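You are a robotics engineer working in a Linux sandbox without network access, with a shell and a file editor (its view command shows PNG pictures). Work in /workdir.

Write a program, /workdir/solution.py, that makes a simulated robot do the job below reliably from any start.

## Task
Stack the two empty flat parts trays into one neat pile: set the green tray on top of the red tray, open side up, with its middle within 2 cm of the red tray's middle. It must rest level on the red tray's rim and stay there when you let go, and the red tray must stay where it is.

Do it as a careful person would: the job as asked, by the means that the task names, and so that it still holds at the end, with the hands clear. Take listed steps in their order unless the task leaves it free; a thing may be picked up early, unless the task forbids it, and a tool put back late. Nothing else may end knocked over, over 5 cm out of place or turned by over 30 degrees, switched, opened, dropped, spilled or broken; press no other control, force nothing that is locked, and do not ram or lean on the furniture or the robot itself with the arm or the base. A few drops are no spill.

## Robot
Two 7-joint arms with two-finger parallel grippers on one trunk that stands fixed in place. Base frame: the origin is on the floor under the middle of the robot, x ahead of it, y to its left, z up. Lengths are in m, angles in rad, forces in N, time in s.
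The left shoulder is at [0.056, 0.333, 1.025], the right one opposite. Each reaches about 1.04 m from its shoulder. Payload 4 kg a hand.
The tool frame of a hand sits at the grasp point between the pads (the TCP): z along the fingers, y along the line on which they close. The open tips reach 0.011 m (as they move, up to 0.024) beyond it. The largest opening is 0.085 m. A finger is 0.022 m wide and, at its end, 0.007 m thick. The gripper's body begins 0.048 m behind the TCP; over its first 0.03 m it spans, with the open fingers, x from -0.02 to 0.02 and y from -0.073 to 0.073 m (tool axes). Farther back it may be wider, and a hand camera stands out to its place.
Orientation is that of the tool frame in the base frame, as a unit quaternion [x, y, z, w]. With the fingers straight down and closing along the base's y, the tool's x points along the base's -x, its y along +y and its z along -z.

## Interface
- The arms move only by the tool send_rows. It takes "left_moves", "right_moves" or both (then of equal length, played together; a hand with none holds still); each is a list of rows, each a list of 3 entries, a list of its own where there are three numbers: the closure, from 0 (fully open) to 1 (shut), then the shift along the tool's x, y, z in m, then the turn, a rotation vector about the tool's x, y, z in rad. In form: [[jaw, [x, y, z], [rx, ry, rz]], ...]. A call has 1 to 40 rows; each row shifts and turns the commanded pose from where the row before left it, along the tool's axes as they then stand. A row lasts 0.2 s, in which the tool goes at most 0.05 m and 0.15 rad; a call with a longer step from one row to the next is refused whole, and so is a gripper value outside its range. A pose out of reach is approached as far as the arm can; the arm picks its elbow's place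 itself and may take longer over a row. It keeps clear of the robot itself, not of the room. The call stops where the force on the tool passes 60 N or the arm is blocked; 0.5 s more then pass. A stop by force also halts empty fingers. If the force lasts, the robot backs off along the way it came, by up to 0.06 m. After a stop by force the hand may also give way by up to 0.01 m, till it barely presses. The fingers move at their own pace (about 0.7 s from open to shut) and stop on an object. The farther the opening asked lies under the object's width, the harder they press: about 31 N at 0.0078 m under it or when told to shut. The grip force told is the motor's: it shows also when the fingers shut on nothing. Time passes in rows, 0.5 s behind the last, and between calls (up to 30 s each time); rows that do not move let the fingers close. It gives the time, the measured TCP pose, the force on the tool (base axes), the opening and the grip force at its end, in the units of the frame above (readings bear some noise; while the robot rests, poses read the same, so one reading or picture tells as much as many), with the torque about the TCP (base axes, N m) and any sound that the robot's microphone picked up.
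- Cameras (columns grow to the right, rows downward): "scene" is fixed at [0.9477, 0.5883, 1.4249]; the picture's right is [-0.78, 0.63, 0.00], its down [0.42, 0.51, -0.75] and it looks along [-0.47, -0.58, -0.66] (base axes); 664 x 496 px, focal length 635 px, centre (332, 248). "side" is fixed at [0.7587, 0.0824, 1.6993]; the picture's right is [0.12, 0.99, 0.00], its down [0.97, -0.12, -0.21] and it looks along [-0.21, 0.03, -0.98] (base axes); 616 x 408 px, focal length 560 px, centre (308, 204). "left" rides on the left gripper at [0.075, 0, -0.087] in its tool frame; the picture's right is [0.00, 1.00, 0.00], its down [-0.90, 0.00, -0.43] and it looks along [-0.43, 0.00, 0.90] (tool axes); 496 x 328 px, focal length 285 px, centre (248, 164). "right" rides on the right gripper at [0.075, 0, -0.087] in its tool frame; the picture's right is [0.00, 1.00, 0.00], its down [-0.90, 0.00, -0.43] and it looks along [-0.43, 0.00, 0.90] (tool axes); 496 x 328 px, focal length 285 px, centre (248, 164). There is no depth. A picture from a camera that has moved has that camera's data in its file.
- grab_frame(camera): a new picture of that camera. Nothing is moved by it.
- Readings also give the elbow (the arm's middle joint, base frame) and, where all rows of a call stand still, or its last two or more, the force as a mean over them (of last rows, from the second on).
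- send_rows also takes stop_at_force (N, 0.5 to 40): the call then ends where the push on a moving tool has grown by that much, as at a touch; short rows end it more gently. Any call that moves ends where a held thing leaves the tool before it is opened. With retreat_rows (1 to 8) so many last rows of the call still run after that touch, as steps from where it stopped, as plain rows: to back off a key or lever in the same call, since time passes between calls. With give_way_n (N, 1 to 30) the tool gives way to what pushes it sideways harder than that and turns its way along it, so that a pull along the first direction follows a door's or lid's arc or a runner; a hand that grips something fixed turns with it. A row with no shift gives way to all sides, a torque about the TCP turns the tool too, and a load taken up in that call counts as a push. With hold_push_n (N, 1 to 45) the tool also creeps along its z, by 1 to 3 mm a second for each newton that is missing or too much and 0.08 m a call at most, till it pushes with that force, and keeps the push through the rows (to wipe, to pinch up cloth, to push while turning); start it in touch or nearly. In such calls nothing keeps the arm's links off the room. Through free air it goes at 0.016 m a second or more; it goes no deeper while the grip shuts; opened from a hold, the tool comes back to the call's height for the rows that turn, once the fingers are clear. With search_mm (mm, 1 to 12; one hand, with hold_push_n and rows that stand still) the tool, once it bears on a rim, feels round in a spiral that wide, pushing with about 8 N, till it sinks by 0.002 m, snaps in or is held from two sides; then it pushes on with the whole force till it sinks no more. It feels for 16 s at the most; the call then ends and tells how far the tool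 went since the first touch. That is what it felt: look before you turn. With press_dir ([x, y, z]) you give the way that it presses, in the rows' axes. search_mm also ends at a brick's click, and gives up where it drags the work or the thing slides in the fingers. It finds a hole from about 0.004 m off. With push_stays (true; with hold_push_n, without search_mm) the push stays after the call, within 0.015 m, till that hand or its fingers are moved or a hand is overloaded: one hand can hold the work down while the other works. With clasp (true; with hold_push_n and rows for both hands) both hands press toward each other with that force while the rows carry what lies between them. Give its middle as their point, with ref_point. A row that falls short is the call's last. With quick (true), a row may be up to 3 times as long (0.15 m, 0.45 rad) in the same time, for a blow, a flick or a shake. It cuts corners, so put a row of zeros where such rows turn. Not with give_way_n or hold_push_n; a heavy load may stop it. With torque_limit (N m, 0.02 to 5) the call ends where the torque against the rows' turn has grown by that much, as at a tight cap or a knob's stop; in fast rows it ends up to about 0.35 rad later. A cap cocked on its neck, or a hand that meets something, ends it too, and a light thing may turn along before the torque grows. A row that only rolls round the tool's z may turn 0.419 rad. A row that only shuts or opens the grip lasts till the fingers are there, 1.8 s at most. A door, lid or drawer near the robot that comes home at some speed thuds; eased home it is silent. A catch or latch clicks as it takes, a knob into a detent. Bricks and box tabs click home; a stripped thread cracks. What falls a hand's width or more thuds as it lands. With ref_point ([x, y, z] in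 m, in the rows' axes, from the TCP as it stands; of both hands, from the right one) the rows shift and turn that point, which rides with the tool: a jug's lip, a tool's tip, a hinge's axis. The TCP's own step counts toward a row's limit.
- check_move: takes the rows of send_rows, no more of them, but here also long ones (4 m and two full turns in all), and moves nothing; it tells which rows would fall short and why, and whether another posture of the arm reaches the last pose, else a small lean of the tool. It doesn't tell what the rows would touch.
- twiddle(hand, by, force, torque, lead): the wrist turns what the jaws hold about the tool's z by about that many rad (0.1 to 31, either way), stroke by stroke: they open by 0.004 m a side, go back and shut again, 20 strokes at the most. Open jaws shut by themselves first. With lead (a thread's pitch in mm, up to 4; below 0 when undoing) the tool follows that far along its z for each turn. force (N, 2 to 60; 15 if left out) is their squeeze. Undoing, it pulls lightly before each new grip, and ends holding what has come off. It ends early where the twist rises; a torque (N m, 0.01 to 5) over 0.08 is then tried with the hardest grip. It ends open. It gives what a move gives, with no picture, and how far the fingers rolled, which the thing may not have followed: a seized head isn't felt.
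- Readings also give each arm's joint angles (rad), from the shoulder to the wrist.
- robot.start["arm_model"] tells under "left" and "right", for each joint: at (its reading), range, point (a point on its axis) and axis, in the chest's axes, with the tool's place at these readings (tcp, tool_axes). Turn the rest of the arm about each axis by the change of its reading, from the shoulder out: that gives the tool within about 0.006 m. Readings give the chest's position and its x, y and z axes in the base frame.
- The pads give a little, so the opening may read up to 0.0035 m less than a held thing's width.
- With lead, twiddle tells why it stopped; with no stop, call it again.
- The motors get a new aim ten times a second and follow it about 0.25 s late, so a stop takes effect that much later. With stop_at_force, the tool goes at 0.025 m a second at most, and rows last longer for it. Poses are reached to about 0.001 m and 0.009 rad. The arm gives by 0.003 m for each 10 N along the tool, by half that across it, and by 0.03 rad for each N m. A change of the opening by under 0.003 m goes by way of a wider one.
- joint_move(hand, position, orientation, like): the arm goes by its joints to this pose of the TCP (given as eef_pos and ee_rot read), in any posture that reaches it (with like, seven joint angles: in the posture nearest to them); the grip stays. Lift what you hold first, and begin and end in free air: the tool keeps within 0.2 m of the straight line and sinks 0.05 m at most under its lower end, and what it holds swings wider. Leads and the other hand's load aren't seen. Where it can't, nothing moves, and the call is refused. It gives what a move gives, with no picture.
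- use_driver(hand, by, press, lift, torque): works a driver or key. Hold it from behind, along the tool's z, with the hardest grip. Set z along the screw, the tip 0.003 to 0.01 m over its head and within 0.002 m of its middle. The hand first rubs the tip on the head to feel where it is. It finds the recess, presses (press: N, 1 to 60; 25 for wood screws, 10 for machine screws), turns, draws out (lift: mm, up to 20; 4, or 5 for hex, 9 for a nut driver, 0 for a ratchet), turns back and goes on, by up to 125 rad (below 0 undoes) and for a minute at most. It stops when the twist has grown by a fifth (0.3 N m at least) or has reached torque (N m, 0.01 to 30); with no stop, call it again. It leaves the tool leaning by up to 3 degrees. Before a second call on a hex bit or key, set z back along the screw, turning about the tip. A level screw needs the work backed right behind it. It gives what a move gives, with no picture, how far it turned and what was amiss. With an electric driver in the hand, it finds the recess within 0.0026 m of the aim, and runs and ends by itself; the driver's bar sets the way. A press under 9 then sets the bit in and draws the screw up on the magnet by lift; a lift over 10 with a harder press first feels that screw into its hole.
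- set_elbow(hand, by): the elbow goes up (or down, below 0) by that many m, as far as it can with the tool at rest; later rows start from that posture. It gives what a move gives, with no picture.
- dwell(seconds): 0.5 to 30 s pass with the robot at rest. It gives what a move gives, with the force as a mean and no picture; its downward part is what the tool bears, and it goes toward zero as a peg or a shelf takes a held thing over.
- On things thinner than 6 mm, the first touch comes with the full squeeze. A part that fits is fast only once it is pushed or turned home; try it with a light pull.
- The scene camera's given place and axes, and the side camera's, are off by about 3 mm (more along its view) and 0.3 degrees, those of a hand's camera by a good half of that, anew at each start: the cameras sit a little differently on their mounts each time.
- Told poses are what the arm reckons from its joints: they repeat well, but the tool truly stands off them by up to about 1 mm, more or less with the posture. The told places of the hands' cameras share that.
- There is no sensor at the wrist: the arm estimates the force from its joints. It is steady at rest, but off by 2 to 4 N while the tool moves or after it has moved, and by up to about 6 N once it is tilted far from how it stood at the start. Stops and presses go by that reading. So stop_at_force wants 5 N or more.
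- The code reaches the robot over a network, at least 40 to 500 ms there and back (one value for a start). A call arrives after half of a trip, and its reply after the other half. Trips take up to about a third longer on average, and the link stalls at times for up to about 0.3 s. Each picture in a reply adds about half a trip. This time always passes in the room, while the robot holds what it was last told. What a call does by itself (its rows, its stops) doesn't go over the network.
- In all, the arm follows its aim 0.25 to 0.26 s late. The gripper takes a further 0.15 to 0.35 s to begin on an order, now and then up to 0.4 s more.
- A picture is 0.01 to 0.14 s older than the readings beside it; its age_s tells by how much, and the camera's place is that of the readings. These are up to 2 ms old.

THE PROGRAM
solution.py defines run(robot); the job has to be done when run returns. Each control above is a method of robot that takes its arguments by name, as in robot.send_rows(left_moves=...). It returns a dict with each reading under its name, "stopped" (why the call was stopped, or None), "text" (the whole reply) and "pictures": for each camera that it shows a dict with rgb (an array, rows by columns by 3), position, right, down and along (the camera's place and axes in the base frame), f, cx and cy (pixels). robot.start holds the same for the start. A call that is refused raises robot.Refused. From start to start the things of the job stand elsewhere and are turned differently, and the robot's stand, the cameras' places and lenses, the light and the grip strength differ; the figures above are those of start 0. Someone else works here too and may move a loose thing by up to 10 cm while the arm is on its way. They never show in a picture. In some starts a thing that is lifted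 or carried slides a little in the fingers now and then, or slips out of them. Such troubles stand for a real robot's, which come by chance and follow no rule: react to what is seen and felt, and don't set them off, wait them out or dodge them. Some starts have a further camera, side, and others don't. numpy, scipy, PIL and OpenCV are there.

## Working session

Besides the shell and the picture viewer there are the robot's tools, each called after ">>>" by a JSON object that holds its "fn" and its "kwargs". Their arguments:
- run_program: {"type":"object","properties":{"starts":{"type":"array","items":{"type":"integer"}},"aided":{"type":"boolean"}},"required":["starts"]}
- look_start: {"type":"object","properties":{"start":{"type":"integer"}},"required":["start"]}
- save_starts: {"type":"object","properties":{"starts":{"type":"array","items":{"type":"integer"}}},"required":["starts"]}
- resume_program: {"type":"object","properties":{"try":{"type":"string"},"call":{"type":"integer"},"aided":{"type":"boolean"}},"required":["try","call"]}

Start 0 reads:
clock: 0.0
left_eef_pos: [0.4399, 0.3204, 1.0585]
left_ee_rot: [-0.002, 1.0, 0.0, 0.001]
left_wrist_force: [0.0, 0.0, 0.0]
left_ft_torque: [0.0, 0.0, 0.0]
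left_width: 0.0851
left_finger_force: 0.0
left_joint angles: [-0.888, 0.688, -1.653, 1.597, 0.686, 1.6, 2.377]
left_elbow: [0.216, 0.5411, 1.3539]
right_eef_pos: [0.5241, -0.1443, 1.0175]
right_ee_rot: [0.0, 1.0, 0.0, 0.0]
right_wrist_force: [0.0, 0.0, 0.0]
right_ft_torque: [0.0, 0.0, 0.0]
right_width: 0.0851
right_finger_force: 0.1
right_joint angles: [-0.009, 0.569, -0.684, 1.304, 0.354, 1.389, 2.482]
right_elbow: [0.283, -0.339, 1.382]
chest position: [-0.0, -0.0, 1.0247]
chest axes: [[1.0, -0.0002, 0.0], [0.0002, 1.0, 0.0], [0.0, 0.0, 1.0]]
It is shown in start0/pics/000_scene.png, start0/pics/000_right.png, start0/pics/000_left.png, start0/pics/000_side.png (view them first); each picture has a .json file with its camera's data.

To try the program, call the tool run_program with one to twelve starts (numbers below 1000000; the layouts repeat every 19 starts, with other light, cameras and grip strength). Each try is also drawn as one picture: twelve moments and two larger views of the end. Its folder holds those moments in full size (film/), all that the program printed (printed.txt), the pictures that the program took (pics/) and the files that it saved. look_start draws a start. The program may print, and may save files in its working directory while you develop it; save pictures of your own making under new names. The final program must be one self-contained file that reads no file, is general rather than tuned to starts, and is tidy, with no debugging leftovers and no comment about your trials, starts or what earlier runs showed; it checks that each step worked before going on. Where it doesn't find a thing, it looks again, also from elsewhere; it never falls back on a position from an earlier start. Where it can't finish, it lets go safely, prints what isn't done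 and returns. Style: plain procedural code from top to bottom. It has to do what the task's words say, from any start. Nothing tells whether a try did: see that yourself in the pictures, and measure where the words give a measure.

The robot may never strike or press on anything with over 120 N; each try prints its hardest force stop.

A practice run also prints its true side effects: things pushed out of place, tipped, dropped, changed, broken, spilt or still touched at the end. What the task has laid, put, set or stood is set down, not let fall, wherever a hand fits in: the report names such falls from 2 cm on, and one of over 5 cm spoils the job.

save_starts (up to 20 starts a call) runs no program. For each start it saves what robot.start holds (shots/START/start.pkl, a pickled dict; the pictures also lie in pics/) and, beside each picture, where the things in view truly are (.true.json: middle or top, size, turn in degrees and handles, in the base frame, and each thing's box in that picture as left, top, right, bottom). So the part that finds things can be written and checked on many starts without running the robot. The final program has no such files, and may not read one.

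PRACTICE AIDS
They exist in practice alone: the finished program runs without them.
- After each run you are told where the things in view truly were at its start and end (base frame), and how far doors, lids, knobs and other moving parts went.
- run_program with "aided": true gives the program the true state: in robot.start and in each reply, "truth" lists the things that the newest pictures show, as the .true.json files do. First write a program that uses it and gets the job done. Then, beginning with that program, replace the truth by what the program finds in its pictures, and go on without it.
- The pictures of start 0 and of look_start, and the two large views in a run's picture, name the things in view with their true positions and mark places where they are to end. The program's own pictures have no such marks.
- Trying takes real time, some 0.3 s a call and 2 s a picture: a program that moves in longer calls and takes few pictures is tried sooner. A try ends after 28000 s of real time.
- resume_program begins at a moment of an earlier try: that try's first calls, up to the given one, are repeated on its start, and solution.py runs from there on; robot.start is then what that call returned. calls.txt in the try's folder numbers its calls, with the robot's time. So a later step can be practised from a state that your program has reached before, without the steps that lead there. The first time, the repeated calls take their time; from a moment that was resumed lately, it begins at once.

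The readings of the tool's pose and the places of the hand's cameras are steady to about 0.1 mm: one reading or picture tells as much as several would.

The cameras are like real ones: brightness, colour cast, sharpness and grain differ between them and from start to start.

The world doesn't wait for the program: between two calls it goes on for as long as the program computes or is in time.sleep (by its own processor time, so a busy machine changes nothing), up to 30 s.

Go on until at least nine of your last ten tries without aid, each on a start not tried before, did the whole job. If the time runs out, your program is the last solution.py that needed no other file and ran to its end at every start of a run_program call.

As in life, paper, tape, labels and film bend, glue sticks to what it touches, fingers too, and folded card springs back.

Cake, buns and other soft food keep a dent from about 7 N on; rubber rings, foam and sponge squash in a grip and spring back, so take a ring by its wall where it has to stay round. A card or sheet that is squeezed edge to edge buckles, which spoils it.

```bash
cd /workdir; ls -laR . | head -50; cat start0/pics/*.json; nproc; python3 -V
```

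```text
.:
total 16
drwxr-xr-x  4 agent agent 4096 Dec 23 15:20 .
drwxr-xr-x 22 root  root  4096 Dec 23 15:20 ..
drwxr-xr-x  2 agent agent 4096 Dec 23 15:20 pics
drwxr-xr-x  3 agent agent 4096 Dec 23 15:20 start0

./pics:
total 8
drwxr-xr-x 2 agent agent 4096 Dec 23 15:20 .
drwxr-xr-x 4 agent agent 4096 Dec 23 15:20 ..

./start0:
total 12
drwxr-xr-x 3 agent agent 4096 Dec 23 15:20 .
drwxr-xr-x 4 agent agent 4096 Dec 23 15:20 ..
drwxr-xr-x 2 agent agent 4096 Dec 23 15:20 pics

./start0/pics:
total 1408
drwxr-xr-x 2 agent agent   4096 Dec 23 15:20 .
drwxr-xr-x 3 agent agent   4096 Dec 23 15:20 ..
-rw-r--r-- 1 agent agent    196 Jan  1  1970 000_left.json
-rw-r--r-- 1 agent agent 238636 Jan  1  1970 000_left.png
-rw-r--r-- 1 agent agent    194 Jan  1  1970 000_right.json
-rw-r--r-- 1 agent agent 195844 Jan  1  1970 000_right.png
-rw-r--r-- 1 agent agent    198 Jan  1  1970 000_scene.json
-rw-r--r-- 1 agent agent 557732 Jan  1  1970 000_scene.png
-rw-r--r-- 1 agent agent    197 Jan  1  1970 000_side.json
-rw-r--r-- 1 agent agent 415658 Jan  1  1970 000_side.png
{"position": [0.3645, 0.3194, 1.1464], "right": [-0.0024, 1.0, -0.0002], "down": [0.9017, 0.0022, 0.4323], "along": [0.4323, 0.0008, -0.9018], "f": 284.6, "cx": 248.0, "cy": 164.0, "age_s": 0.025}{"position": [0.4483, -0.1446, 1.106], "right": [0.0006, 1.0, -0.001], "down": [0.9024, -0.0001, 0.431], "along": [0.431, -0.0012, -0.9024], "f": 284.6, "cx": 248.0, "cy": 164.0, "age_s": 0.024}{"position": [0.9477, 0.5883, 1.4249], "right": [-0.7771, 0.6294, 0.0], "down": [0.4167, 0.5145, -0.7495], "along": [-0.4717, -0.5824, -0.6621], "f": 635.1, "cx": 332.0, "cy": 248.0, "age_s": 0.062}{"position": [0.7587, 0.0824, 1.6993], "right": [0.1245, 0.9922, 0.0], "down": [0.9693, -0.1216, -0.2137], "along": [-0.2121, 0.0266, -0.9769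], "f": 560.5, "cx": 308.0, "cy": 204.0, "age_s": 0.086}2
Python 3.13.15
```

View /workdir/start0/pics/000_scene.png

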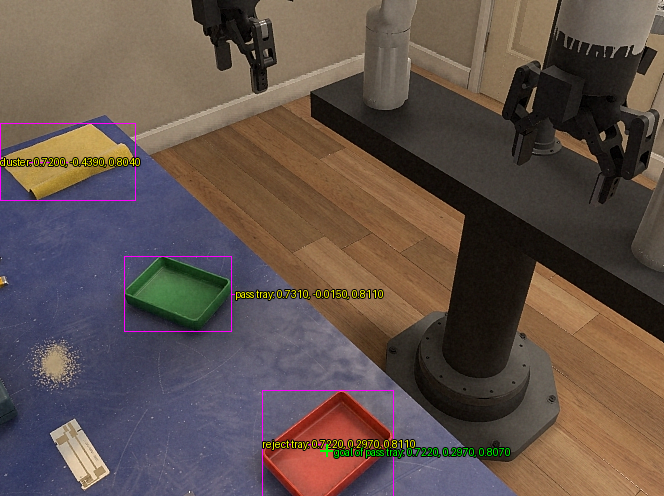

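View /workdir/start0/pics/000_right.png

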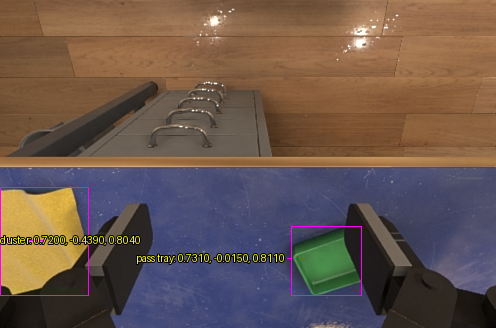

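View /workdir/start0/pics/000_left.png

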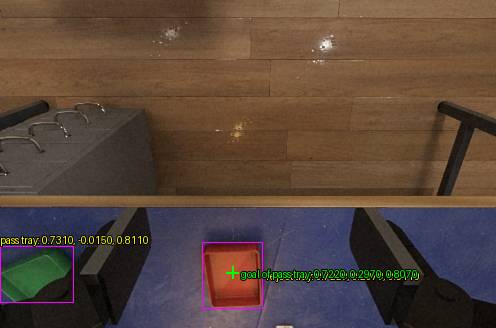

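View /workdir/start0/pics/000_side.png

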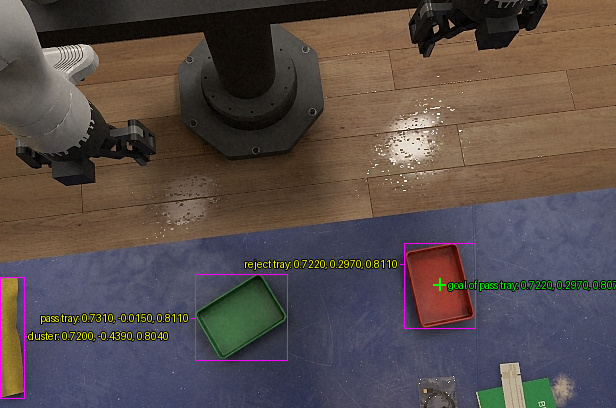

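>>> {"fn": "save_starts", "kwargs": {"starts": [0,1,2,3,4,5,6,7,8,9,10,11,12,13,14,15,16,17,18]}}

```text
shots/0: start.pkl, pics/000_scene.true.json, pics/000_right.true.json, pics/000_left.true.json, pics/000_side.true.json
shots/1: start.pkl, pics/000_scene.true.json, pics/000_right.true.json, pics/000_left.true.json, pics/000_side.true.json
shots/2: start.pkl, pics/000_scene.true.json, pics/000_right.true.json, pics/000_left.true.json, pics/000_side.true.json
shots/3: start.pkl, pics/000_scene.true.json, pics/000_right.true.json, pics/000_left.true.json, pics/000_side.true.json
shots/4: start.pkl, pics/000_scene.true.json, pics/000_right.true.json, pics/000_left.true.json, pics/000_side.true.json
shots/5: start.pkl, pics/000_scene.true.json, pics/000_right.true.json, pics/000_left.true.json, pics/000_side.true.json
shots/6: start.pkl, pics/000_scene.true.json, pics/000_right.true.json, pics/000_left.true.json, pics/000_side.true.json
shots/7: start.pkl, pics/000_scene.true.json, pics/000_right.true.json, pics/000_left.true.json, pics/000_side.true.json
shots/8: start.pkl, pics/000_scene.true.json, pics/000_right.true.json, pics/000_left.true.json, pics/000_side.true.json
shots/9: start.pkl, pics/000_scene.true.json, pics/000_right.true.json, pics/000_left.true.json, pics/000_side.true.json
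shots/10: start.pkl, pics/000_scene.true.json, pics/000_right.true.json, pics/000_left.true.json, pics/000_side.true.json
shots/11: start.pkl, pics/000_scene.true.json, pics/000_right.true.json, pics/000_left.true.json, pics/000_side.true.json
shots/12: start.pkl, pics/000_scene.true.json, pics/000_right.true.json, pics/000_left.true.json, pics/000_side.true.json
shots/13: start.pkl, pics/000_scene.true.json, pics/000_right.true.json, pics/000_left.true.json, pics/000_side.true.json
shots/14: start.pkl, pics/000_scene.true.json, pics/000_right.true.json, pics/000_left.true.json, pics/000_side.true.json
shots/15: start.pkl, pics/000_scene.true.json, pics/000_right.true.json, pics/000_left.true.json, pics/000_side.true.json
shots/16: start.pkl, pics/000_scene.true.json, pics/000_right.true.json, pics/000_left.true.json, pics/000_side.true.json
shots/17: start.pkl, pics/000_scene.true.json, pics/000_right.true.json, pics/000_left.true.json, pics/000_side.true.json
shots/18: start.pkl, pics/000_scene.true.json, pics/000_right.true.json, pics/000_left.true.json, pics/000_side.true.json
```

```bash
cd /workdir; ls shots/0 shots/0/pics; cat shots/0/pics/000_scene.true.json; python3 -c "
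import pickle,json,glob
s=pickle.load(open('shots/0/start.pkl','rb'))
for k,v in s.items():
    if k!='pictures': print(k,repr(v))
for k,v in s['pictures'].items(): print(k,{a:(b if a!='rgb' else b.shape) for a,b in v.items()})
"
```

```text
shots/0:
pics
start.pkl

shots/0/pics:
000_left.json
000_left.png
000_left.true.json
000_right.json
000_right.png
000_right.true.json
000_scene.json
000_scene.png
000_scene.true.json
000_side.json
000_side.png
000_side.true.json
{"time_s": 0.0, "things": [{"name": "pass tray", "centre": [0.731, -0.015, 0.811], "size": [0.12, 0.085, 0.022], "yaw": -65.0, "tilt": 0, "foot_top_z": [0.8, 0.822], "box": [124, 256, 231, 331]}, {"name": "reject tray", "centre": [0.722, 0.297, 0.811], "size": [0.12, 0.085, 0.022], "yaw": 4.0, "tilt": 0, "foot_top_z": [0.8, 0.822], "box": [262, 390, 393, 496]}, {"name": "duster", "centre": [0.72, -0.439, 0.804], "corners": [[0.816, -0.52, 0.801], [0.803, -0.357, 0.801], [0.626, -0.364, 0.801], [0.636, -0.534, 0.801]], "top_z": 0.82, "own_corners": [[0.626, -0.364, 0.801], [0.636, -0.534, 0.801], [0.816, -0.52, 0.801], [0.803, -0.357, 0.801]], "lies_open": 0.95, "box": [0, 123, 135, 200]}]}stopped None
text 'clock: 0.0\nleft_eef_pos: [0.4399, 0.3204, 1.0585]\nleft_ee_rot: [-0.002, 1.0, 0.0, 0.001]\nleft_wrist_force: [0.0, 0.0, 0.0]\nleft_ft_torque: [0.0, 0.0, 0.0]\nleft_width: 0.0851\nleft_finger_force: 0.0\nleft_joint angles: [-0.888, 0.688, -1.653, 1.597, 0.686, 1.6, 2.377]\nleft_elbow: [0.216, 0.5411, 1.3539]\nright_eef_pos: [0.5241, -0.1443, 1.0175]\nright_ee_rot: [0.0, 1.0, 0.0, 0.0]\nright_wrist_force: [0.0, 0.0, 0.0]\nright_ft_torque: [0.0, 0.0, 0.0]\nright_width: 0.0851\nright_finger_force: 0.1\nright_joint angles: [-0.009, 0.569, -0.684, 1.304, 0.354, 1.389, 2.482]\nright_elbow: [0.283, -0.339, 1.382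]\nchest position: [-0.0, -0.0, 1.0247]\nchest axes: [[1.0, -0.0002, 0.0], [0.0002, 1.0, 0.0], [0.0, 0.0, 1.0]]'
clock 0.0
left_eef_pos [0.4399, 0.3204, 1.0585]
left_ee_rot [-0.002, 1.0, 0.0, 0.001]
left_wrist_force [0.0, 0.0, 0.0]
left_ft_torque [0.0, 0.0, 0.0]
left_width 0.0851
left_finger_force 0.0
left_joint angles [-0.888, 0.688, -1.653, 1.597, 0.686, 1.6, 2.377]
left_elbow [0.216, 0.5411, 1.3539]
right_eef_pos [0.5241, -0.1443, 1.0175]
right_ee_rot [0.0, 1.0, 0.0, 0.0]
right_wrist_force [0.0, 0.0, 0.0]
right_ft_torque [0.0, 0.0, 0.0]
right_width 0.0851
right_finger_force 0.1
right_joint angles [-0.009, 0.569, -0.684, 1.304, 0.354, 1.389, 2.482]
right_elbow [0.283, -0.339, 1.382]
chest position [-0.0, -0.0, 1.0247]
chest axes [[1.0, -0.0002, 0.0], [0.0002, 1.0, 0.0], [0.0, 0.0, 1.0]]
arm_model {'left': {'at': [-0.88872, 0.68696, -1.65248, 1.59698, 0.68644, 1.60117, 2.37696], 'range': [[-3.05433, 3.05433], [-2.19911, 2.19911], [-3.05433, 3.05433], [0.03491, 2.53073], [-3.05433, 3.05433], [-2.04204, 2.04204], [-3.05433, 3.05433]], 'point': [[0.06, 0.33, -0.1284], [0.0558, 0.3334, 0.0], [0.135, 0.441, 0.1627], [0.2156, 0.5411, 0.3294], [0.3628, 0.3938, 0.34], [0.4393, 0.3206, 0.3433], [0.4395, 0.3205, 0.1759]], 'axis': [[0.0, 0.0, -1.0], [-0.7763, 0.6304, 0.0], [0.3997, 0.4923, 0.7732], [0.5492, 0.5468, -0.632], [0.7232, -0.6899, 0.0316], [0.6902, 0.7236, 0.0019], [0.0022, 0.0006, -1.0]], 'slides': [False, False, False, False, False, False, False], 'tcp': [0.4399, 0.3206, 0.0338], 'tool_axes': [[-1.0, -0.0029, -0.0022], [-0.0029, 1.0, 0.0006], [0.0022, 0.0006, -1.0]]}, 'right': {'at': [-0.00925, 0.56828, -0.68434, 1.30446, 0.3536, 1.38893, 2.48203], 'range': [[-3.05433, 3.05433], [-2.19911, 2.19911], [-3.05433, 3.05433], [0.03491, 2.53073], [-3.05433, 3.05433], [-2.04204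, 2.04204], [-3.05433, 3.05433]], 'point': [[0.06, -0.33, -0.1284], [0.06, -0.3354, 0.0], [0.1731, -0.3428, 0.1773], [0.283, -0.3389, 0.3568], [0.4416, -0.2083, 0.3213], [0.5239, -0.1443, 0.3022], [0.5239, -0.1442, 0.1348]], 'axis': [[0.0, 0.0, 1.0], [0.0092, 1.0, 0.0], [-0.5382, 0.005, -0.8428], [-0.5256, 0.7798, 0.3402], [-0.7773, -0.6027, 0.1805], [-0.6128, 0.7902, -0.0005], [-0.0005, 0.0002, 1.0]], 'slides': [False, False, False, False, False, False, False], 'tcp': [0.5239, -0.1442, -0.0073], 'tool_axes': [[-1.0, 0.0, -0.0005], [0.0, 1.0, -0.0002], [0.0005, -0.0002, -1.0]]}}
scene {'position': array([0.9477, 0.5883, 1.4249]), 'right': array([-0.7771,  0.6294,  0.    ]), 'down': array([ 0.4167,  0.5145, -0.7495]), 'along': array([-0.4717, -0.5824, -0.6621]), 'f': 635.1, 'cx': 332.0, 'cy': 248.0, 'age_s': 0.062, 'rgb': (496, 664, 3)}
right {'position': array([ 0.4483, -0.1446,  1.106 ]), 'right': array([ 6.e-04,  1.e+00, -1.e-03]), 'down': array([ 9.024e-01, -1.000e-04,  4.310e-01]), 'along': array([ 0.431 , -0.0012, -0.9024]), 'f': 284.6, 'cx': 248.0, 'cy': 164.0, 'age_s': 0.024, 'rgb': (328, 496, 3)}
left {'position': array([0.3645, 0.3194, 1.1464]), 'right': array([-2.4e-03,  1.0e+00, -2.0e-04]), 'down': array([0.9017, 0.0022, 0.4323]), 'along': array([ 4.323e-01,  8.000e-04, -9.018e-01]), 'f': 284.6, 'cx': 248.0, 'cy': 164.0, 'age_s': 0.025, 'rgb': (328, 496, 3)}
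side {'position': array([0.7587, 0.0824, 1.6993]), 'right': array([0.1245, 0.9922, 0.    ]), 'down': array([ 0.9693, -0.1216, -0.2137]), 'along': array([-0.2121,  0.0266, -0.9769]), 'f': 560.5, 'cx': 308.0, 'cy': 204.0, 'age_s': 0.086, 'rgb': (408, 616, 3)}
```

```bash
cd /workdir; python3 -c "
import pickle,json,glob
import numpy as np
from PIL import Image
for i in range(19):
    s=pickle.load(open(f'shots/{i}/start.pkl','rb'))
    th={}
    for f in glob.glob(f'shots/{i}/pics/*.true.json'):
        for t in json.load(open(f))['things']: th[t['name']]=t
    print(i,s['left_eef_pos'],s['right_eef_pos'],s['chest position'], s['left_ee_rot'], s['right_ee_rot'])
    for k,t in th.items(): print('    ',k,t['centre'],t.get('size'),t.get('yaw'),t.get('foot_top_z'))
    print('    ',{k:(v['rgb'].shape,v['f'],v['position'].round(2).tolist()) for k,v in s['pictures'].items()})
for cam in ['scene','side','left','right']:
    W,H=400,300
    im=Image.new('RGB',(W*5,H*4))
    for i in range(19):
        s=pickle.load(open(f'shots/{i}/start.pkl','rb'))
        if cam in s['pictures']:
            im.paste(Image.fromarray(s['pictures'][cam]['rgb']).resize((W,H)),((i%5)*W,(i//5)*H))
    im.save(f'pics/all_{cam}.png')
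"
```

```text
0 [0.4399, 0.3204, 1.0585] [0.5241, -0.1443, 1.0175] [-0.0, -0.0, 1.0247] [-0.002, 1.0, 0.0, 0.001] [0.0, 1.0, 0.0, 0.0]
     pass tray [0.731, -0.015, 0.811] [0.12, 0.085, 0.022] -65.0 [0.8, 0.822]
     reject tray [0.722, 0.297, 0.811] [0.12, 0.085, 0.022] 4.0 [0.8, 0.822]
     duster [0.72, -0.439, 0.804] None None None
     {'scene': ((496, 664, 3), 635.1, [0.95, 0.59, 1.42]), 'right': ((328, 496, 3), 284.6, [0.45, -0.14, 1.11]), 'left': ((328, 496, 3), 284.6, [0.36, 0.32, 1.15]), 'side': ((408, 616, 3), 560.5, [0.76, 0.08, 1.7])}
1 [0.4899, 0.2358, 1.0535] [0.5056, -0.1994, 1.0116] [0.0, -0.0, 1.0249] [-0.001, 1.0, -0.001, 0.001] [0.0, 1.0, 0.0, 0.0]
     pass tray [0.915, -0.094, 0.811] [0.12, 0.085, 0.022] -65.0 [0.8, 0.822]
     reject tray [0.809, 0.157, 0.811] [0.12, 0.085, 0.022] -158.0 [0.8, 0.822]
     {'scene': ((496, 664, 3), 681.4, [0.74, 0.55, 1.55]), 'right': ((328, 496, 3), 284.6, [0.43, -0.2, 1.1]), 'left': ((328, 496, 3), 284.6, [0.41, 0.24, 1.14]), 'side': ((408, 616, 3), 501.2, [0.88, -0.0, 1.74])}
2 [0.5296, 0.1221, 1.028] [0.492, -0.2319, 1.0453] [-0.0001, -0.0001, 1.0248] [0.0, 1.0, 0.0, 0.0] [0.0, 1.0, 0.0, 0.001]
     pass tray [0.87, -0.212, 0.811] [0.12, 0.085, 0.022] -65.0 [0.8, 0.822]
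     reject tray [0.838, -0.002, 0.811] [0.12, 0.085, 0.022] -124.0 [0.8, 0.822]
     {'scene': ((496, 664, 3), 563.3, [0.99, -0.57, 1.5]), 'right': ((328, 496, 3), 284.6, [0.42, -0.23, 1.13]), 'left': ((328, 496, 3), 284.6, [0.45, 0.12, 1.12]), 'side': ((408, 616, 3), 560.5, [0.67, -0.02, 1.74])}
3 [0.5131, 0.3604, 1.0339] [0.4453, -0.1149, 1.0561] [-0.0001, 0.0001, 1.025] [0.0, 1.0, 0.0, 0.0] [0.0, 1.0, 0.0, 0.0]
     pass tray [0.66, -0.033, 0.811] [0.12, 0.085, 0.022] -65.0 [0.8, 0.822]
     reject tray [0.771, 0.267, 0.811] [0.12, 0.085, 0.022] 97.0 [0.8, 0.822]
     micro plug [0.878, 0.256, 0.802] [0.015, 0.007, 0.003] -93.0 [0.8, 0.804]
     arm card [0.897, 0.384, 0.804] [0.088, 0.002, 0.03] 177.0 [0.803, 0.805]
     {'scene': ((496, 664, 3), 681.4, [0.92, 1.0, 1.57]), 'right': ((328, 496, 3), 284.6, [0.37, -0.12, 1.14]), 'left': ((328, 496, 3), 284.6, [0.44, 0.36, 1.12]), 'side': ((408, 616, 3), 560.5, [0.55, 0.13, 1.72])}
4 [0.4373, 0.1426, 1.0727] [0.4188, -0.1888, 1.0785] [0.0, 0.0, 1.0247] [0.0, 1.0, 0.0, 0.0] [0.0, 1.0, 0.001, 0.0]
     pass tray [0.742, -0.099, 0.811] [0.12, 0.085, 0.022] -65.0 [0.8, 0.822]
     reject tray [0.9, 0.097, 0.811] [0.12, 0.085, 0.022] -74.0 [0.8, 0.822]
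     {'scene': ((496, 664, 3), 611.7, [1.27, -0.23, 1.45]), 'right': ((328, 496, 3), 284.6, [0.34, -0.19, 1.17]), 'left': ((328, 496, 3), 284.6, [0.36, 0.14, 1.16]), 'side': ((408, 616, 3), 466.4, [0.74, -0.06, 1.75])}
5 [0.516, 0.3559, 1.0006] [0.4257, -0.1736, 1.0881] [0.0001, 0.0, 1.0248] [0.001, 1.0, 0.0, 0.0] [-0.001, 1.0, 0.001, 0.0]
     pass tray [0.872, -0.108, 0.811] [0.12, 0.085, 0.022] -65.0 [0.8, 0.822]
     reject tray [0.739, 0.284, 0.811] [0.12, 0.085, 0.022] -101.0 [0.8, 0.822]
     {'scene': ((496, 664, 3), 490.7, [1.02, -0.39, 1.57]), 'right': ((328, 496, 3), 284.6, [0.35, -0.17, 1.18]), 'left': ((328, 496, 3), 284.6, [0.44, 0.36, 1.09]), 'side': ((408, 616, 3), 483.0, [0.77, 0.15, 1.8])}
6 [0.4978, 0.2174, 1.0585] [0.4971, -0.219, 1.0052] [-0.0001, -0.0001, 1.0249] [0.001, 1.0, 0.0, 0.0] [0.0, 1.0, 0.0, 0.0]
     pass tray [0.87, 0.002, 0.811] [0.12, 0.085, 0.022] -65.0 [0.8, 0.822]
     reject tray [0.732, -0.022, 0.811] [0.12, 0.085, 0.022] -1.0 [0.8, 0.822]
     duster [0.77, -0.439, 0.804] None None None
     {'scene': ((496, 664, 3), 681.4, [0.71, -0.57, 1.48]), 'right': ((328, 496, 3), 284.6, [0.42, -0.22, 1.09]), 'left': ((328, 496, 3), 284.6, [0.42, 0.22, 1.15]), 'side': ((408, 616, 3), 382.0, [0.78, 0.02, 1.73])}
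7 [0.4256, 0.1748, 1.1048] [0.3324, -0.5479, 1.0944] [-0.0, -0.0002, 1.0248] [0.0, 1.0, 0.001, 0.0] [0.0, 1.0, 0.0, 0.0]
     pass tray [0.768, -0.126, 0.811] [0.12, 0.085, 0.022] -65.0 [0.8, 0.822]
     reject tray [0.717, 0.252, 0.811] [0.12, 0.085, 0.022] 138.0 [0.8, 0.822]
     {'scene': ((496, 664, 3), 468.4, [0.83, 0.59, 1.58]), 'right': ((328, 496, 3), 284.6, [0.26, -0.55, 1.18]), 'left': ((328, 496, 3), 284.6, [0.35, 0.18, 1.19]), 'side': ((408, 616, 3), 450.8, [0.78, -0.02, 1.91])}
8 [0.503, 0.2063, 1.0195] [0.5128, -0.1796, 1.0081] [-0.0002, 0.0, 1.0247] [0.0, 1.0, 0.0, 0.0] [0.0, 1.0, 0.0, 0.0]
     pass tray [0.798, -0.156, 0.811] [0.12, 0.085, 0.022] -65.0 [0.8, 0.822]
     reject tray [0.733, 0.264, 0.811] [0.12, 0.085, 0.022] -41.0 [0.8, 0.822]
     duster [0.77, -0.439, 0.804] None None None
     {'scene': ((496, 664, 3), 681.4, [1.25, 0.12, 1.54]), 'right': ((328, 496, 3), 284.6, [0.44, -0.18, 1.1]), 'left': ((328, 496, 3), 284.6, [0.43, 0.21, 1.11]), 'side': ((408, 616, 3), 560.5, [0.92, 0.23, 2.09])}
9 [0.376, 0.0154, 1.0394] [0.428, -0.3353, 1.0642] [-0.0001, -0.0, 1.0249] [0.0, 1.0, 0.0, 0.0] [0.001, 1.0, 0.0, 0.0]
     pass tray [0.691, -0.325, 0.811] [0.12, 0.085, 0.022] -65.0 [0.8, 0.822]
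     reject tray [0.676, -0.127, 0.811] [0.12, 0.085, 0.022] 151.0 [0.8, 0.822]
     duster [0.72, -0.539, 0.804] None None None
     {'scene': ((496, 664, 3), 644.6, [0.79, -0.82, 1.34]), 'right': ((328, 496, 3), 284.6, [0.35, -0.34, 1.15]), 'left': ((328, 496, 3), 284.6, [0.3, 0.02, 1.13]), 'side': ((408, 616, 3), 560.5, [0.82, -0.19, 1.69])}
10 [0.5375, 0.0811, 1.0224] [0.4739, -0.2671, 1.0362] [-0.0, -0.0001, 1.0248] [0.0, 1.0, 0.0, 0.0] [0.002, 1.0, -0.001, 0.001]
     pass tray [0.811, -0.216, 0.811] [0.12, 0.085, 0.022] -65.0 [0.8, 0.822]
     reject tray [0.648, -0.064, 0.811] [0.12, 0.085, 0.022] -109.0 [0.8, 0.822]
     micro plug [0.878, 0.156, 0.802] [0.015, 0.007, 0.003] -93.0 [0.8, 0.804]
     duster [0.72, -0.539, 0.804] None None None
     zip bag [0.908, 0.168, 0.803] None None None
     charging lead [0.907, 0.17, 0.801] None None None
     USB plug [0.918, 0.174, 0.803] [0.014, 0.029, 0.005] -124.0 [0.8, 0.806]
     {'scene': ((496, 664, 3), 571.2, [0.87, -0.57, 1.55]), 'right': ((328, 496, 3), 284.6, [0.4, -0.27, 1.12]), 'left': ((328, 496, 3), 284.6, [0.46, 0.08, 1.11]), 'side': ((408, 616, 3), 560.5, [0.59, 0.09, 1.72])}
11 [0.5329, 0.1075, 1.0034] [0.499, -0.357, 1.0057] [-0.0, 0.0001, 1.0248] [0.0, 1.0, 0.0, 0.0] [0.0, 1.0, 0.0, 0.001]
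     pass tray [0.756, -0.26, 0.811] [0.12, 0.085, 0.022] -65.0 [0.8, 0.822]
     reject tray [0.783, 0.022, 0.811] [0.12, 0.085, 0.022] 141.0 [0.8, 0.822]
     duster [0.72, -0.539, 0.804] None None None
     zip bag [0.908, 0.168, 0.803] None None None
     charging lead [0.907, 0.17, 0.801] None None None
     USB plug [0.918, 0.174, 0.803] [0.014, 0.029, 0.005] -124.0 [0.8, 0.806]
     {'scene': ((496, 664, 3), 564.5, [0.89, -0.6, 1.5]), 'right': ((328, 496, 3), 284.6, [0.42, -0.36, 1.09]), 'left': ((328, 496, 3), 284.6, [0.46, 0.11, 1.09]), 'side': ((408, 616, 3), 542.4, [0.75, -0.05, 1.7])}
12 [0.4236, 0.1784, 1.099] [0.4793, -0.2566, 1.0529] [0.0001, 0.0001, 1.0247] [0.001, 1.0, -0.001, 0.0] [0.001, 1.0, 0.0, 0.001]
     pass tray [0.861, -0.29, 0.811] [0.12, 0.085, 0.022] -65.0 [0.8, 0.822]
     reject tray [0.773, 0.196, 0.811] [0.12, 0.085, 0.022] -170.0 [0.8, 0.822]
     duster [0.77, -0.489, 0.804] None None None
     {'scene': ((496, 664, 3), 664.9, [1.15, 0.14, 1.67]), 'right': ((328, 496, 3), 284.6, [0.4, -0.26, 1.14]), 'left': ((328, 496, 3), 284.6, [0.35, 0.18, 1.19]), 'side': ((408, 616, 3), 560.5, [0.77, -0.06, 2.18])}
13 [0.4445, 0.1167, 1.0932] [0.469, -0.275, 1.075] [0.0001, -0.0001, 1.0249] [0.0, 1.0, 0.0, 0.0] [0.001, 1.0, 0.0, 0.001]
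     pass tray [0.828, -0.29, 0.811] [0.12, 0.085, 0.022] -65.0 [0.8, 0.822]
     reject tray [0.863, -0.049, 0.811] [0.12, 0.085, 0.022] -94.0 [0.8, 0.822]
     {'scene': ((496, 664, 3), 659.3, [1.13, 0.22, 1.54]), 'right': ((328, 496, 3), 284.6, [0.39, -0.27, 1.16]), 'left': ((328, 496, 3), 284.6, [0.37, 0.12, 1.18]), 'side': ((408, 616, 3), 560.5, [0.62, -0.08, 1.77])}
14 [0.5231, 0.1463, 1.0057] [0.4816, -0.2512, 1.0337] [0.0002, -0.0, 1.0247] [0.0, 1.0, 0.0, 0.0] [0.0, 1.0, 0.0, 0.0]
     pass tray [0.824, -0.171, 0.811] [0.12, 0.085, 0.022] -65.0 [0.8, 0.822]
     reject tray [0.83, 0.082, 0.811] [0.12, 0.085, 0.022] -114.0 [0.8, 0.822]
     duster [0.77, -0.489, 0.804] None None None
     {'scene': ((496, 664, 3), 593.9, [0.94, -0.57, 1.46]), 'right': ((328, 496, 3), 284.6, [0.41, -0.25, 1.12]), 'left': ((328, 496, 3), 284.6, [0.45, 0.15, 1.09]), 'side': ((408, 616, 3), 502.5, [0.76, -0.0, 1.72])}
15 [0.4527, 0.3013, 1.0932] [0.446, -0.1112, 1.0378] [0.0002, 0.0001, 1.0249] [-0.001, 1.0, -0.001, 0.0] [0.0, 1.0, 0.0, 0.0]
     pass tray [0.93, 0.054, 0.811] [0.12, 0.085, 0.022] -65.0 [0.8, 0.822]
     reject tray [0.762, 0.173, 0.811] [0.12, 0.085, 0.022] -37.0 [0.8, 0.822]
     {'scene': ((496, 664, 3), 559.4, [1.22, -0.37, 1.4]), 'right': ((328, 496, 3), 284.6, [0.37, -0.11, 1.13]), 'left': ((328, 496, 3), 284.6, [0.38, 0.3, 1.18]), 'side': ((408, 616, 3), 386.1, [0.91, 0.12, 1.75])}
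16 [0.5171, 0.1674, 1.0082] [0.5018, -0.2106, 0.9985] [-0.0, -0.0002, 1.0248] [-0.001, 1.0, 0.0, 0.0] [0.001, 1.0, 0.0, 0.001]
     pass tray [0.752, -0.125, 0.811] [0.12, 0.085, 0.022] -65.0 [0.8, 0.822]
     reject tray [0.795, 0.097, 0.811] [0.12, 0.085, 0.022] 143.0 [0.8, 0.822]
     duster [0.77, -0.489, 0.804] None None None
     {'scene': ((496, 664, 3), 668.3, [1.24, 0.01, 1.41]), 'right': ((328, 496, 3), 284.6, [0.43, -0.21, 1.09]), 'left': ((328, 496, 3), 284.6, [0.44, 0.17, 1.1]), 'side': ((408, 616, 3), 560.5, [0.63, -0.01, 1.68])}
17 [0.4648, 0.2818, 1.042] [0.4169, -0.6399, 1.0324] [-0.0001, -0.0001, 1.0248] [-0.001, 1.0, -0.001, 0.001] [0.001, 1.0, -0.001, 0.001]
     pass tray [0.743, -0.241, 0.811] [0.12, 0.085, 0.022] -65.0 [0.8, 0.822]
     reject tray [0.726, 0.308, 0.811] [0.12, 0.085, 0.022] 3.0 [0.8, 0.822]
     duster [0.72, -0.489, 0.804] None None None
     {'scene': ((496, 664, 3), 530.2, [1.02, 0.57, 1.52]), 'right': ((328, 496, 3), 284.6, [0.34, -0.64, 1.12]), 'left': ((328, 496, 3), 284.6, [0.39, 0.28, 1.13]), 'side': ((408, 616, 3), 449.4, [0.8, -0.14, 1.93])}
18 [0.5005, 0.2112, 1.0267] [0.478, -0.2608, 0.9989] [-0.0001, 0.0002, 1.0249] [0.0, 1.0, -0.001, 0.0] [0.001, 1.0, 0.0, 0.002]
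     pass tray [0.887, 0.01, 0.811] [0.12, 0.085, 0.022] -65.0 [0.8, 0.822]
     reject tray [0.751, -0.055, 0.811] [0.12, 0.085, 0.022] 101.0 [0.8, 0.822]
     duster [0.77, -0.539, 0.804] None None None
     {'scene': ((496, 664, 3), 681.4, [1.02, 0.56, 1.39]), 'right': ((328, 496, 3), 284.6, [0.4, -0.26, 1.09]), 'left': ((328, 496, 3), 284.6, [0.42, 0.21, 1.11]), 'side': ((408, 616, 3), 477.7, [0.8, -0.09, 1.74])}
```

View /workdir/pics/all_scene.png

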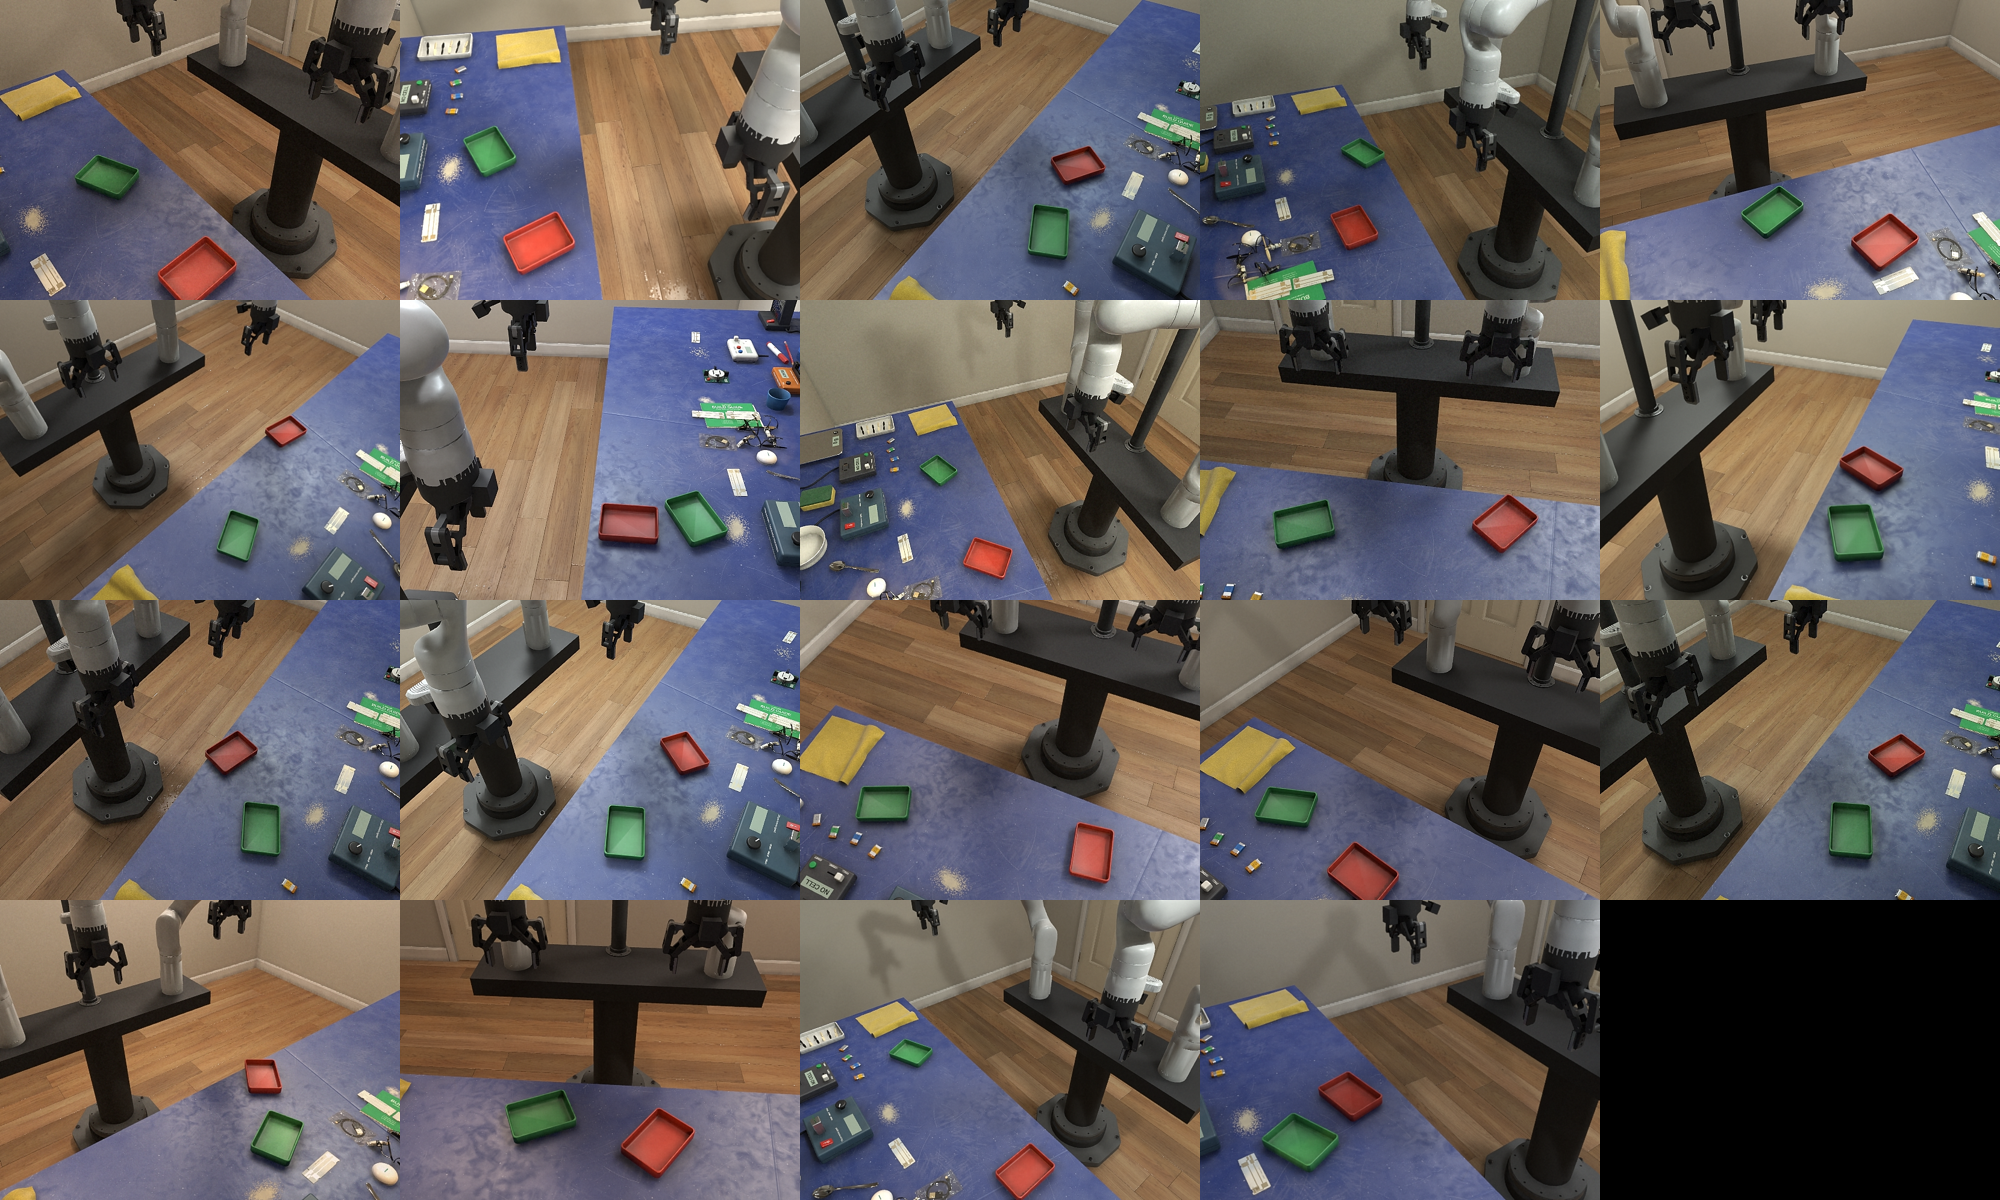

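View /workdir/pics/all_side.png

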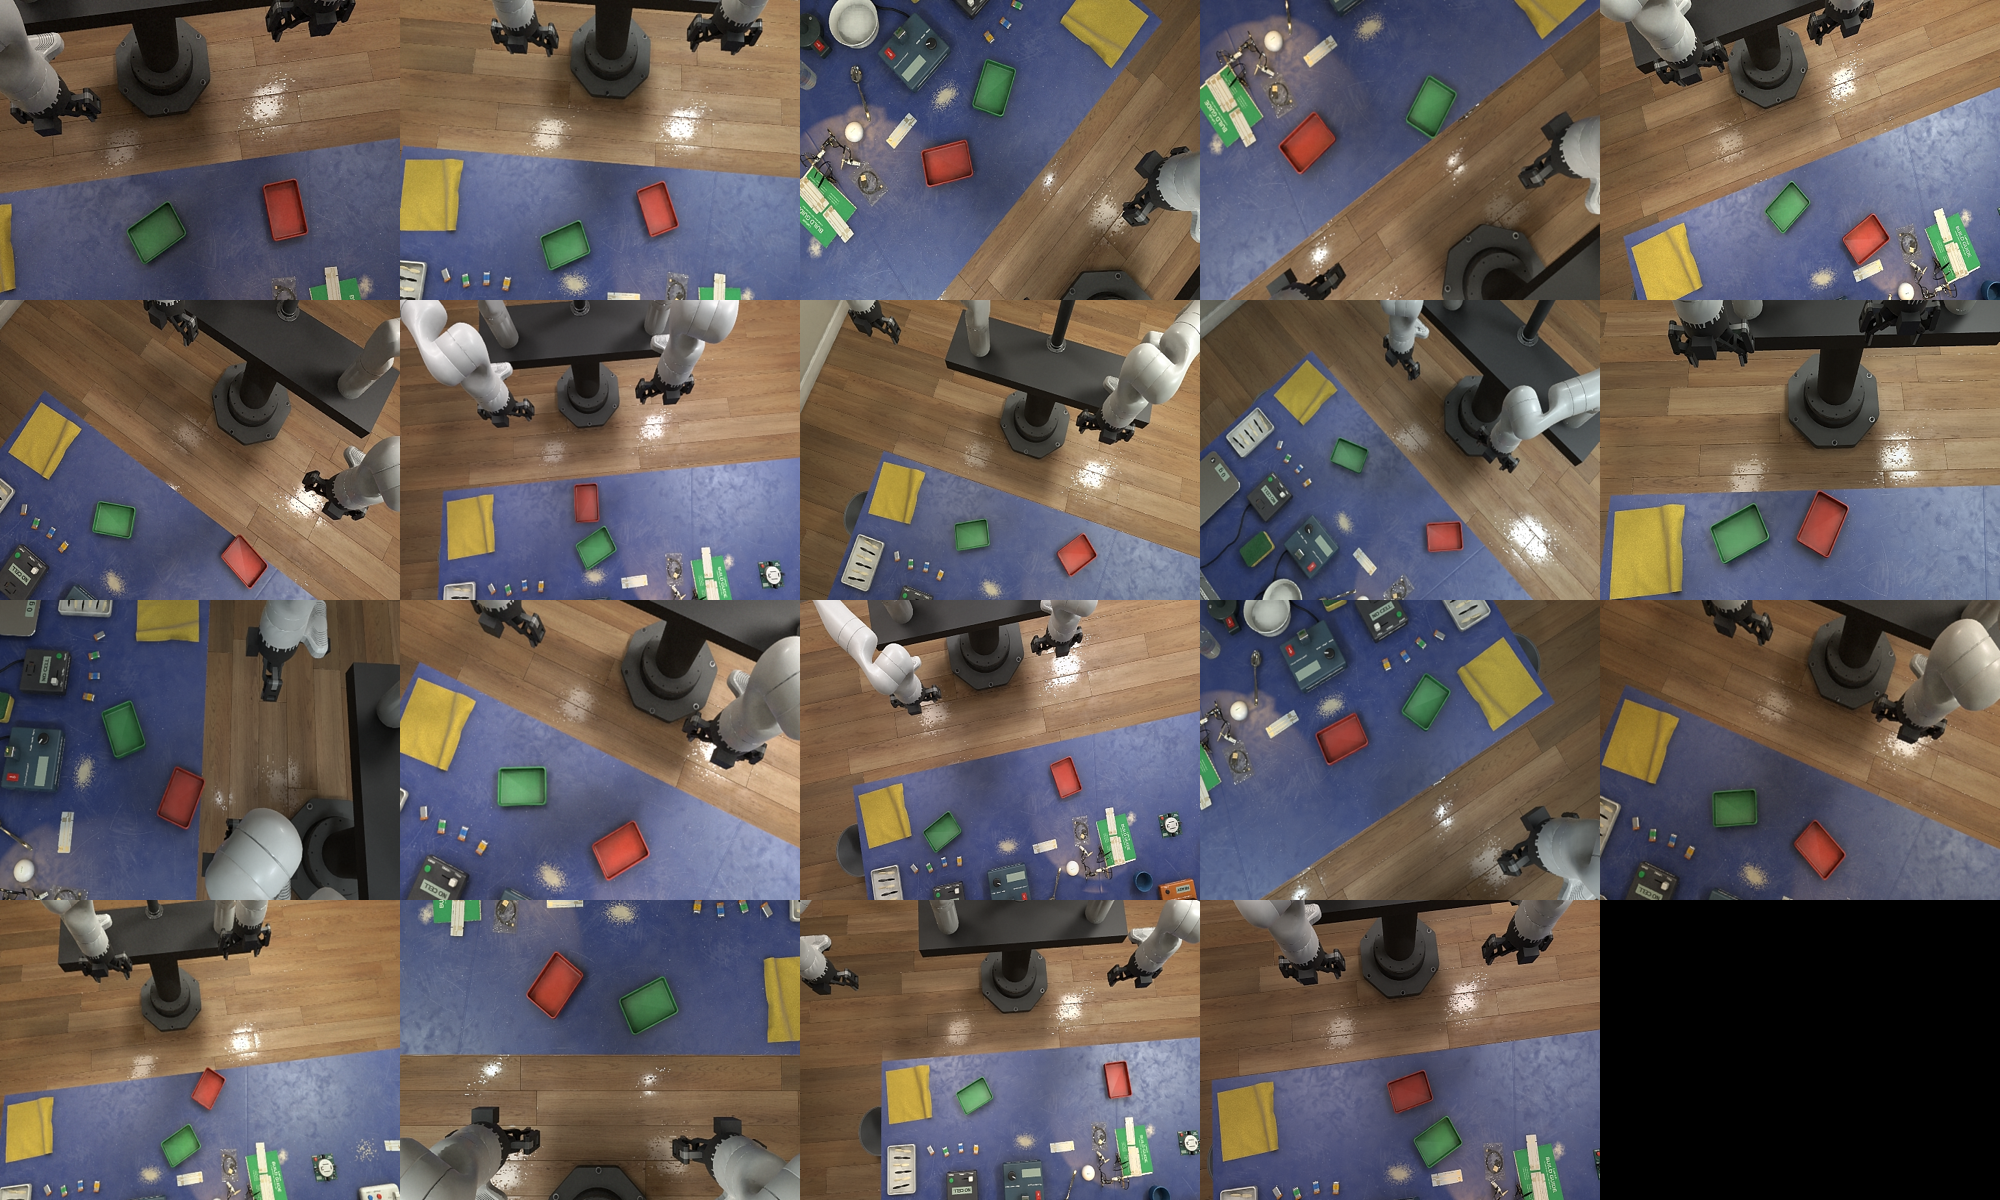

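```bash
cd /workdir; python3 -c "
import pickle,json,glob
import numpy as np
from PIL import Image
im=Image.new('RGB',(1800,1200))
k=0
for i,n in [(16,'pass tray'),(16,'reject tray'),(18,'pass tray'),(6,'reject tray'),(0,'pass tray'),(9,'pass tray')]:
    s=pickle.load(open(f'shots/{i}/start.pkl','rb'))
    t=[t for t in json.load(open(f'shots/{i}/pics/000_scene.true.json'))['things'] if t['name']==n][0]
    b=t['box'];cx=(b[0]+b[2])//2;cy=(b[1]+b[3])//2
    im.paste(Image.fromarray(s['pictures']['scene']['rgb']).crop((cx-75,cy-75,cx+75,cy+75)).resize((600,600),Image.BICUBIC),((k%3)*600,(k//3)*600));k+=1
im.save('pics/zoom.png')
"
```

```text
(no output)
```

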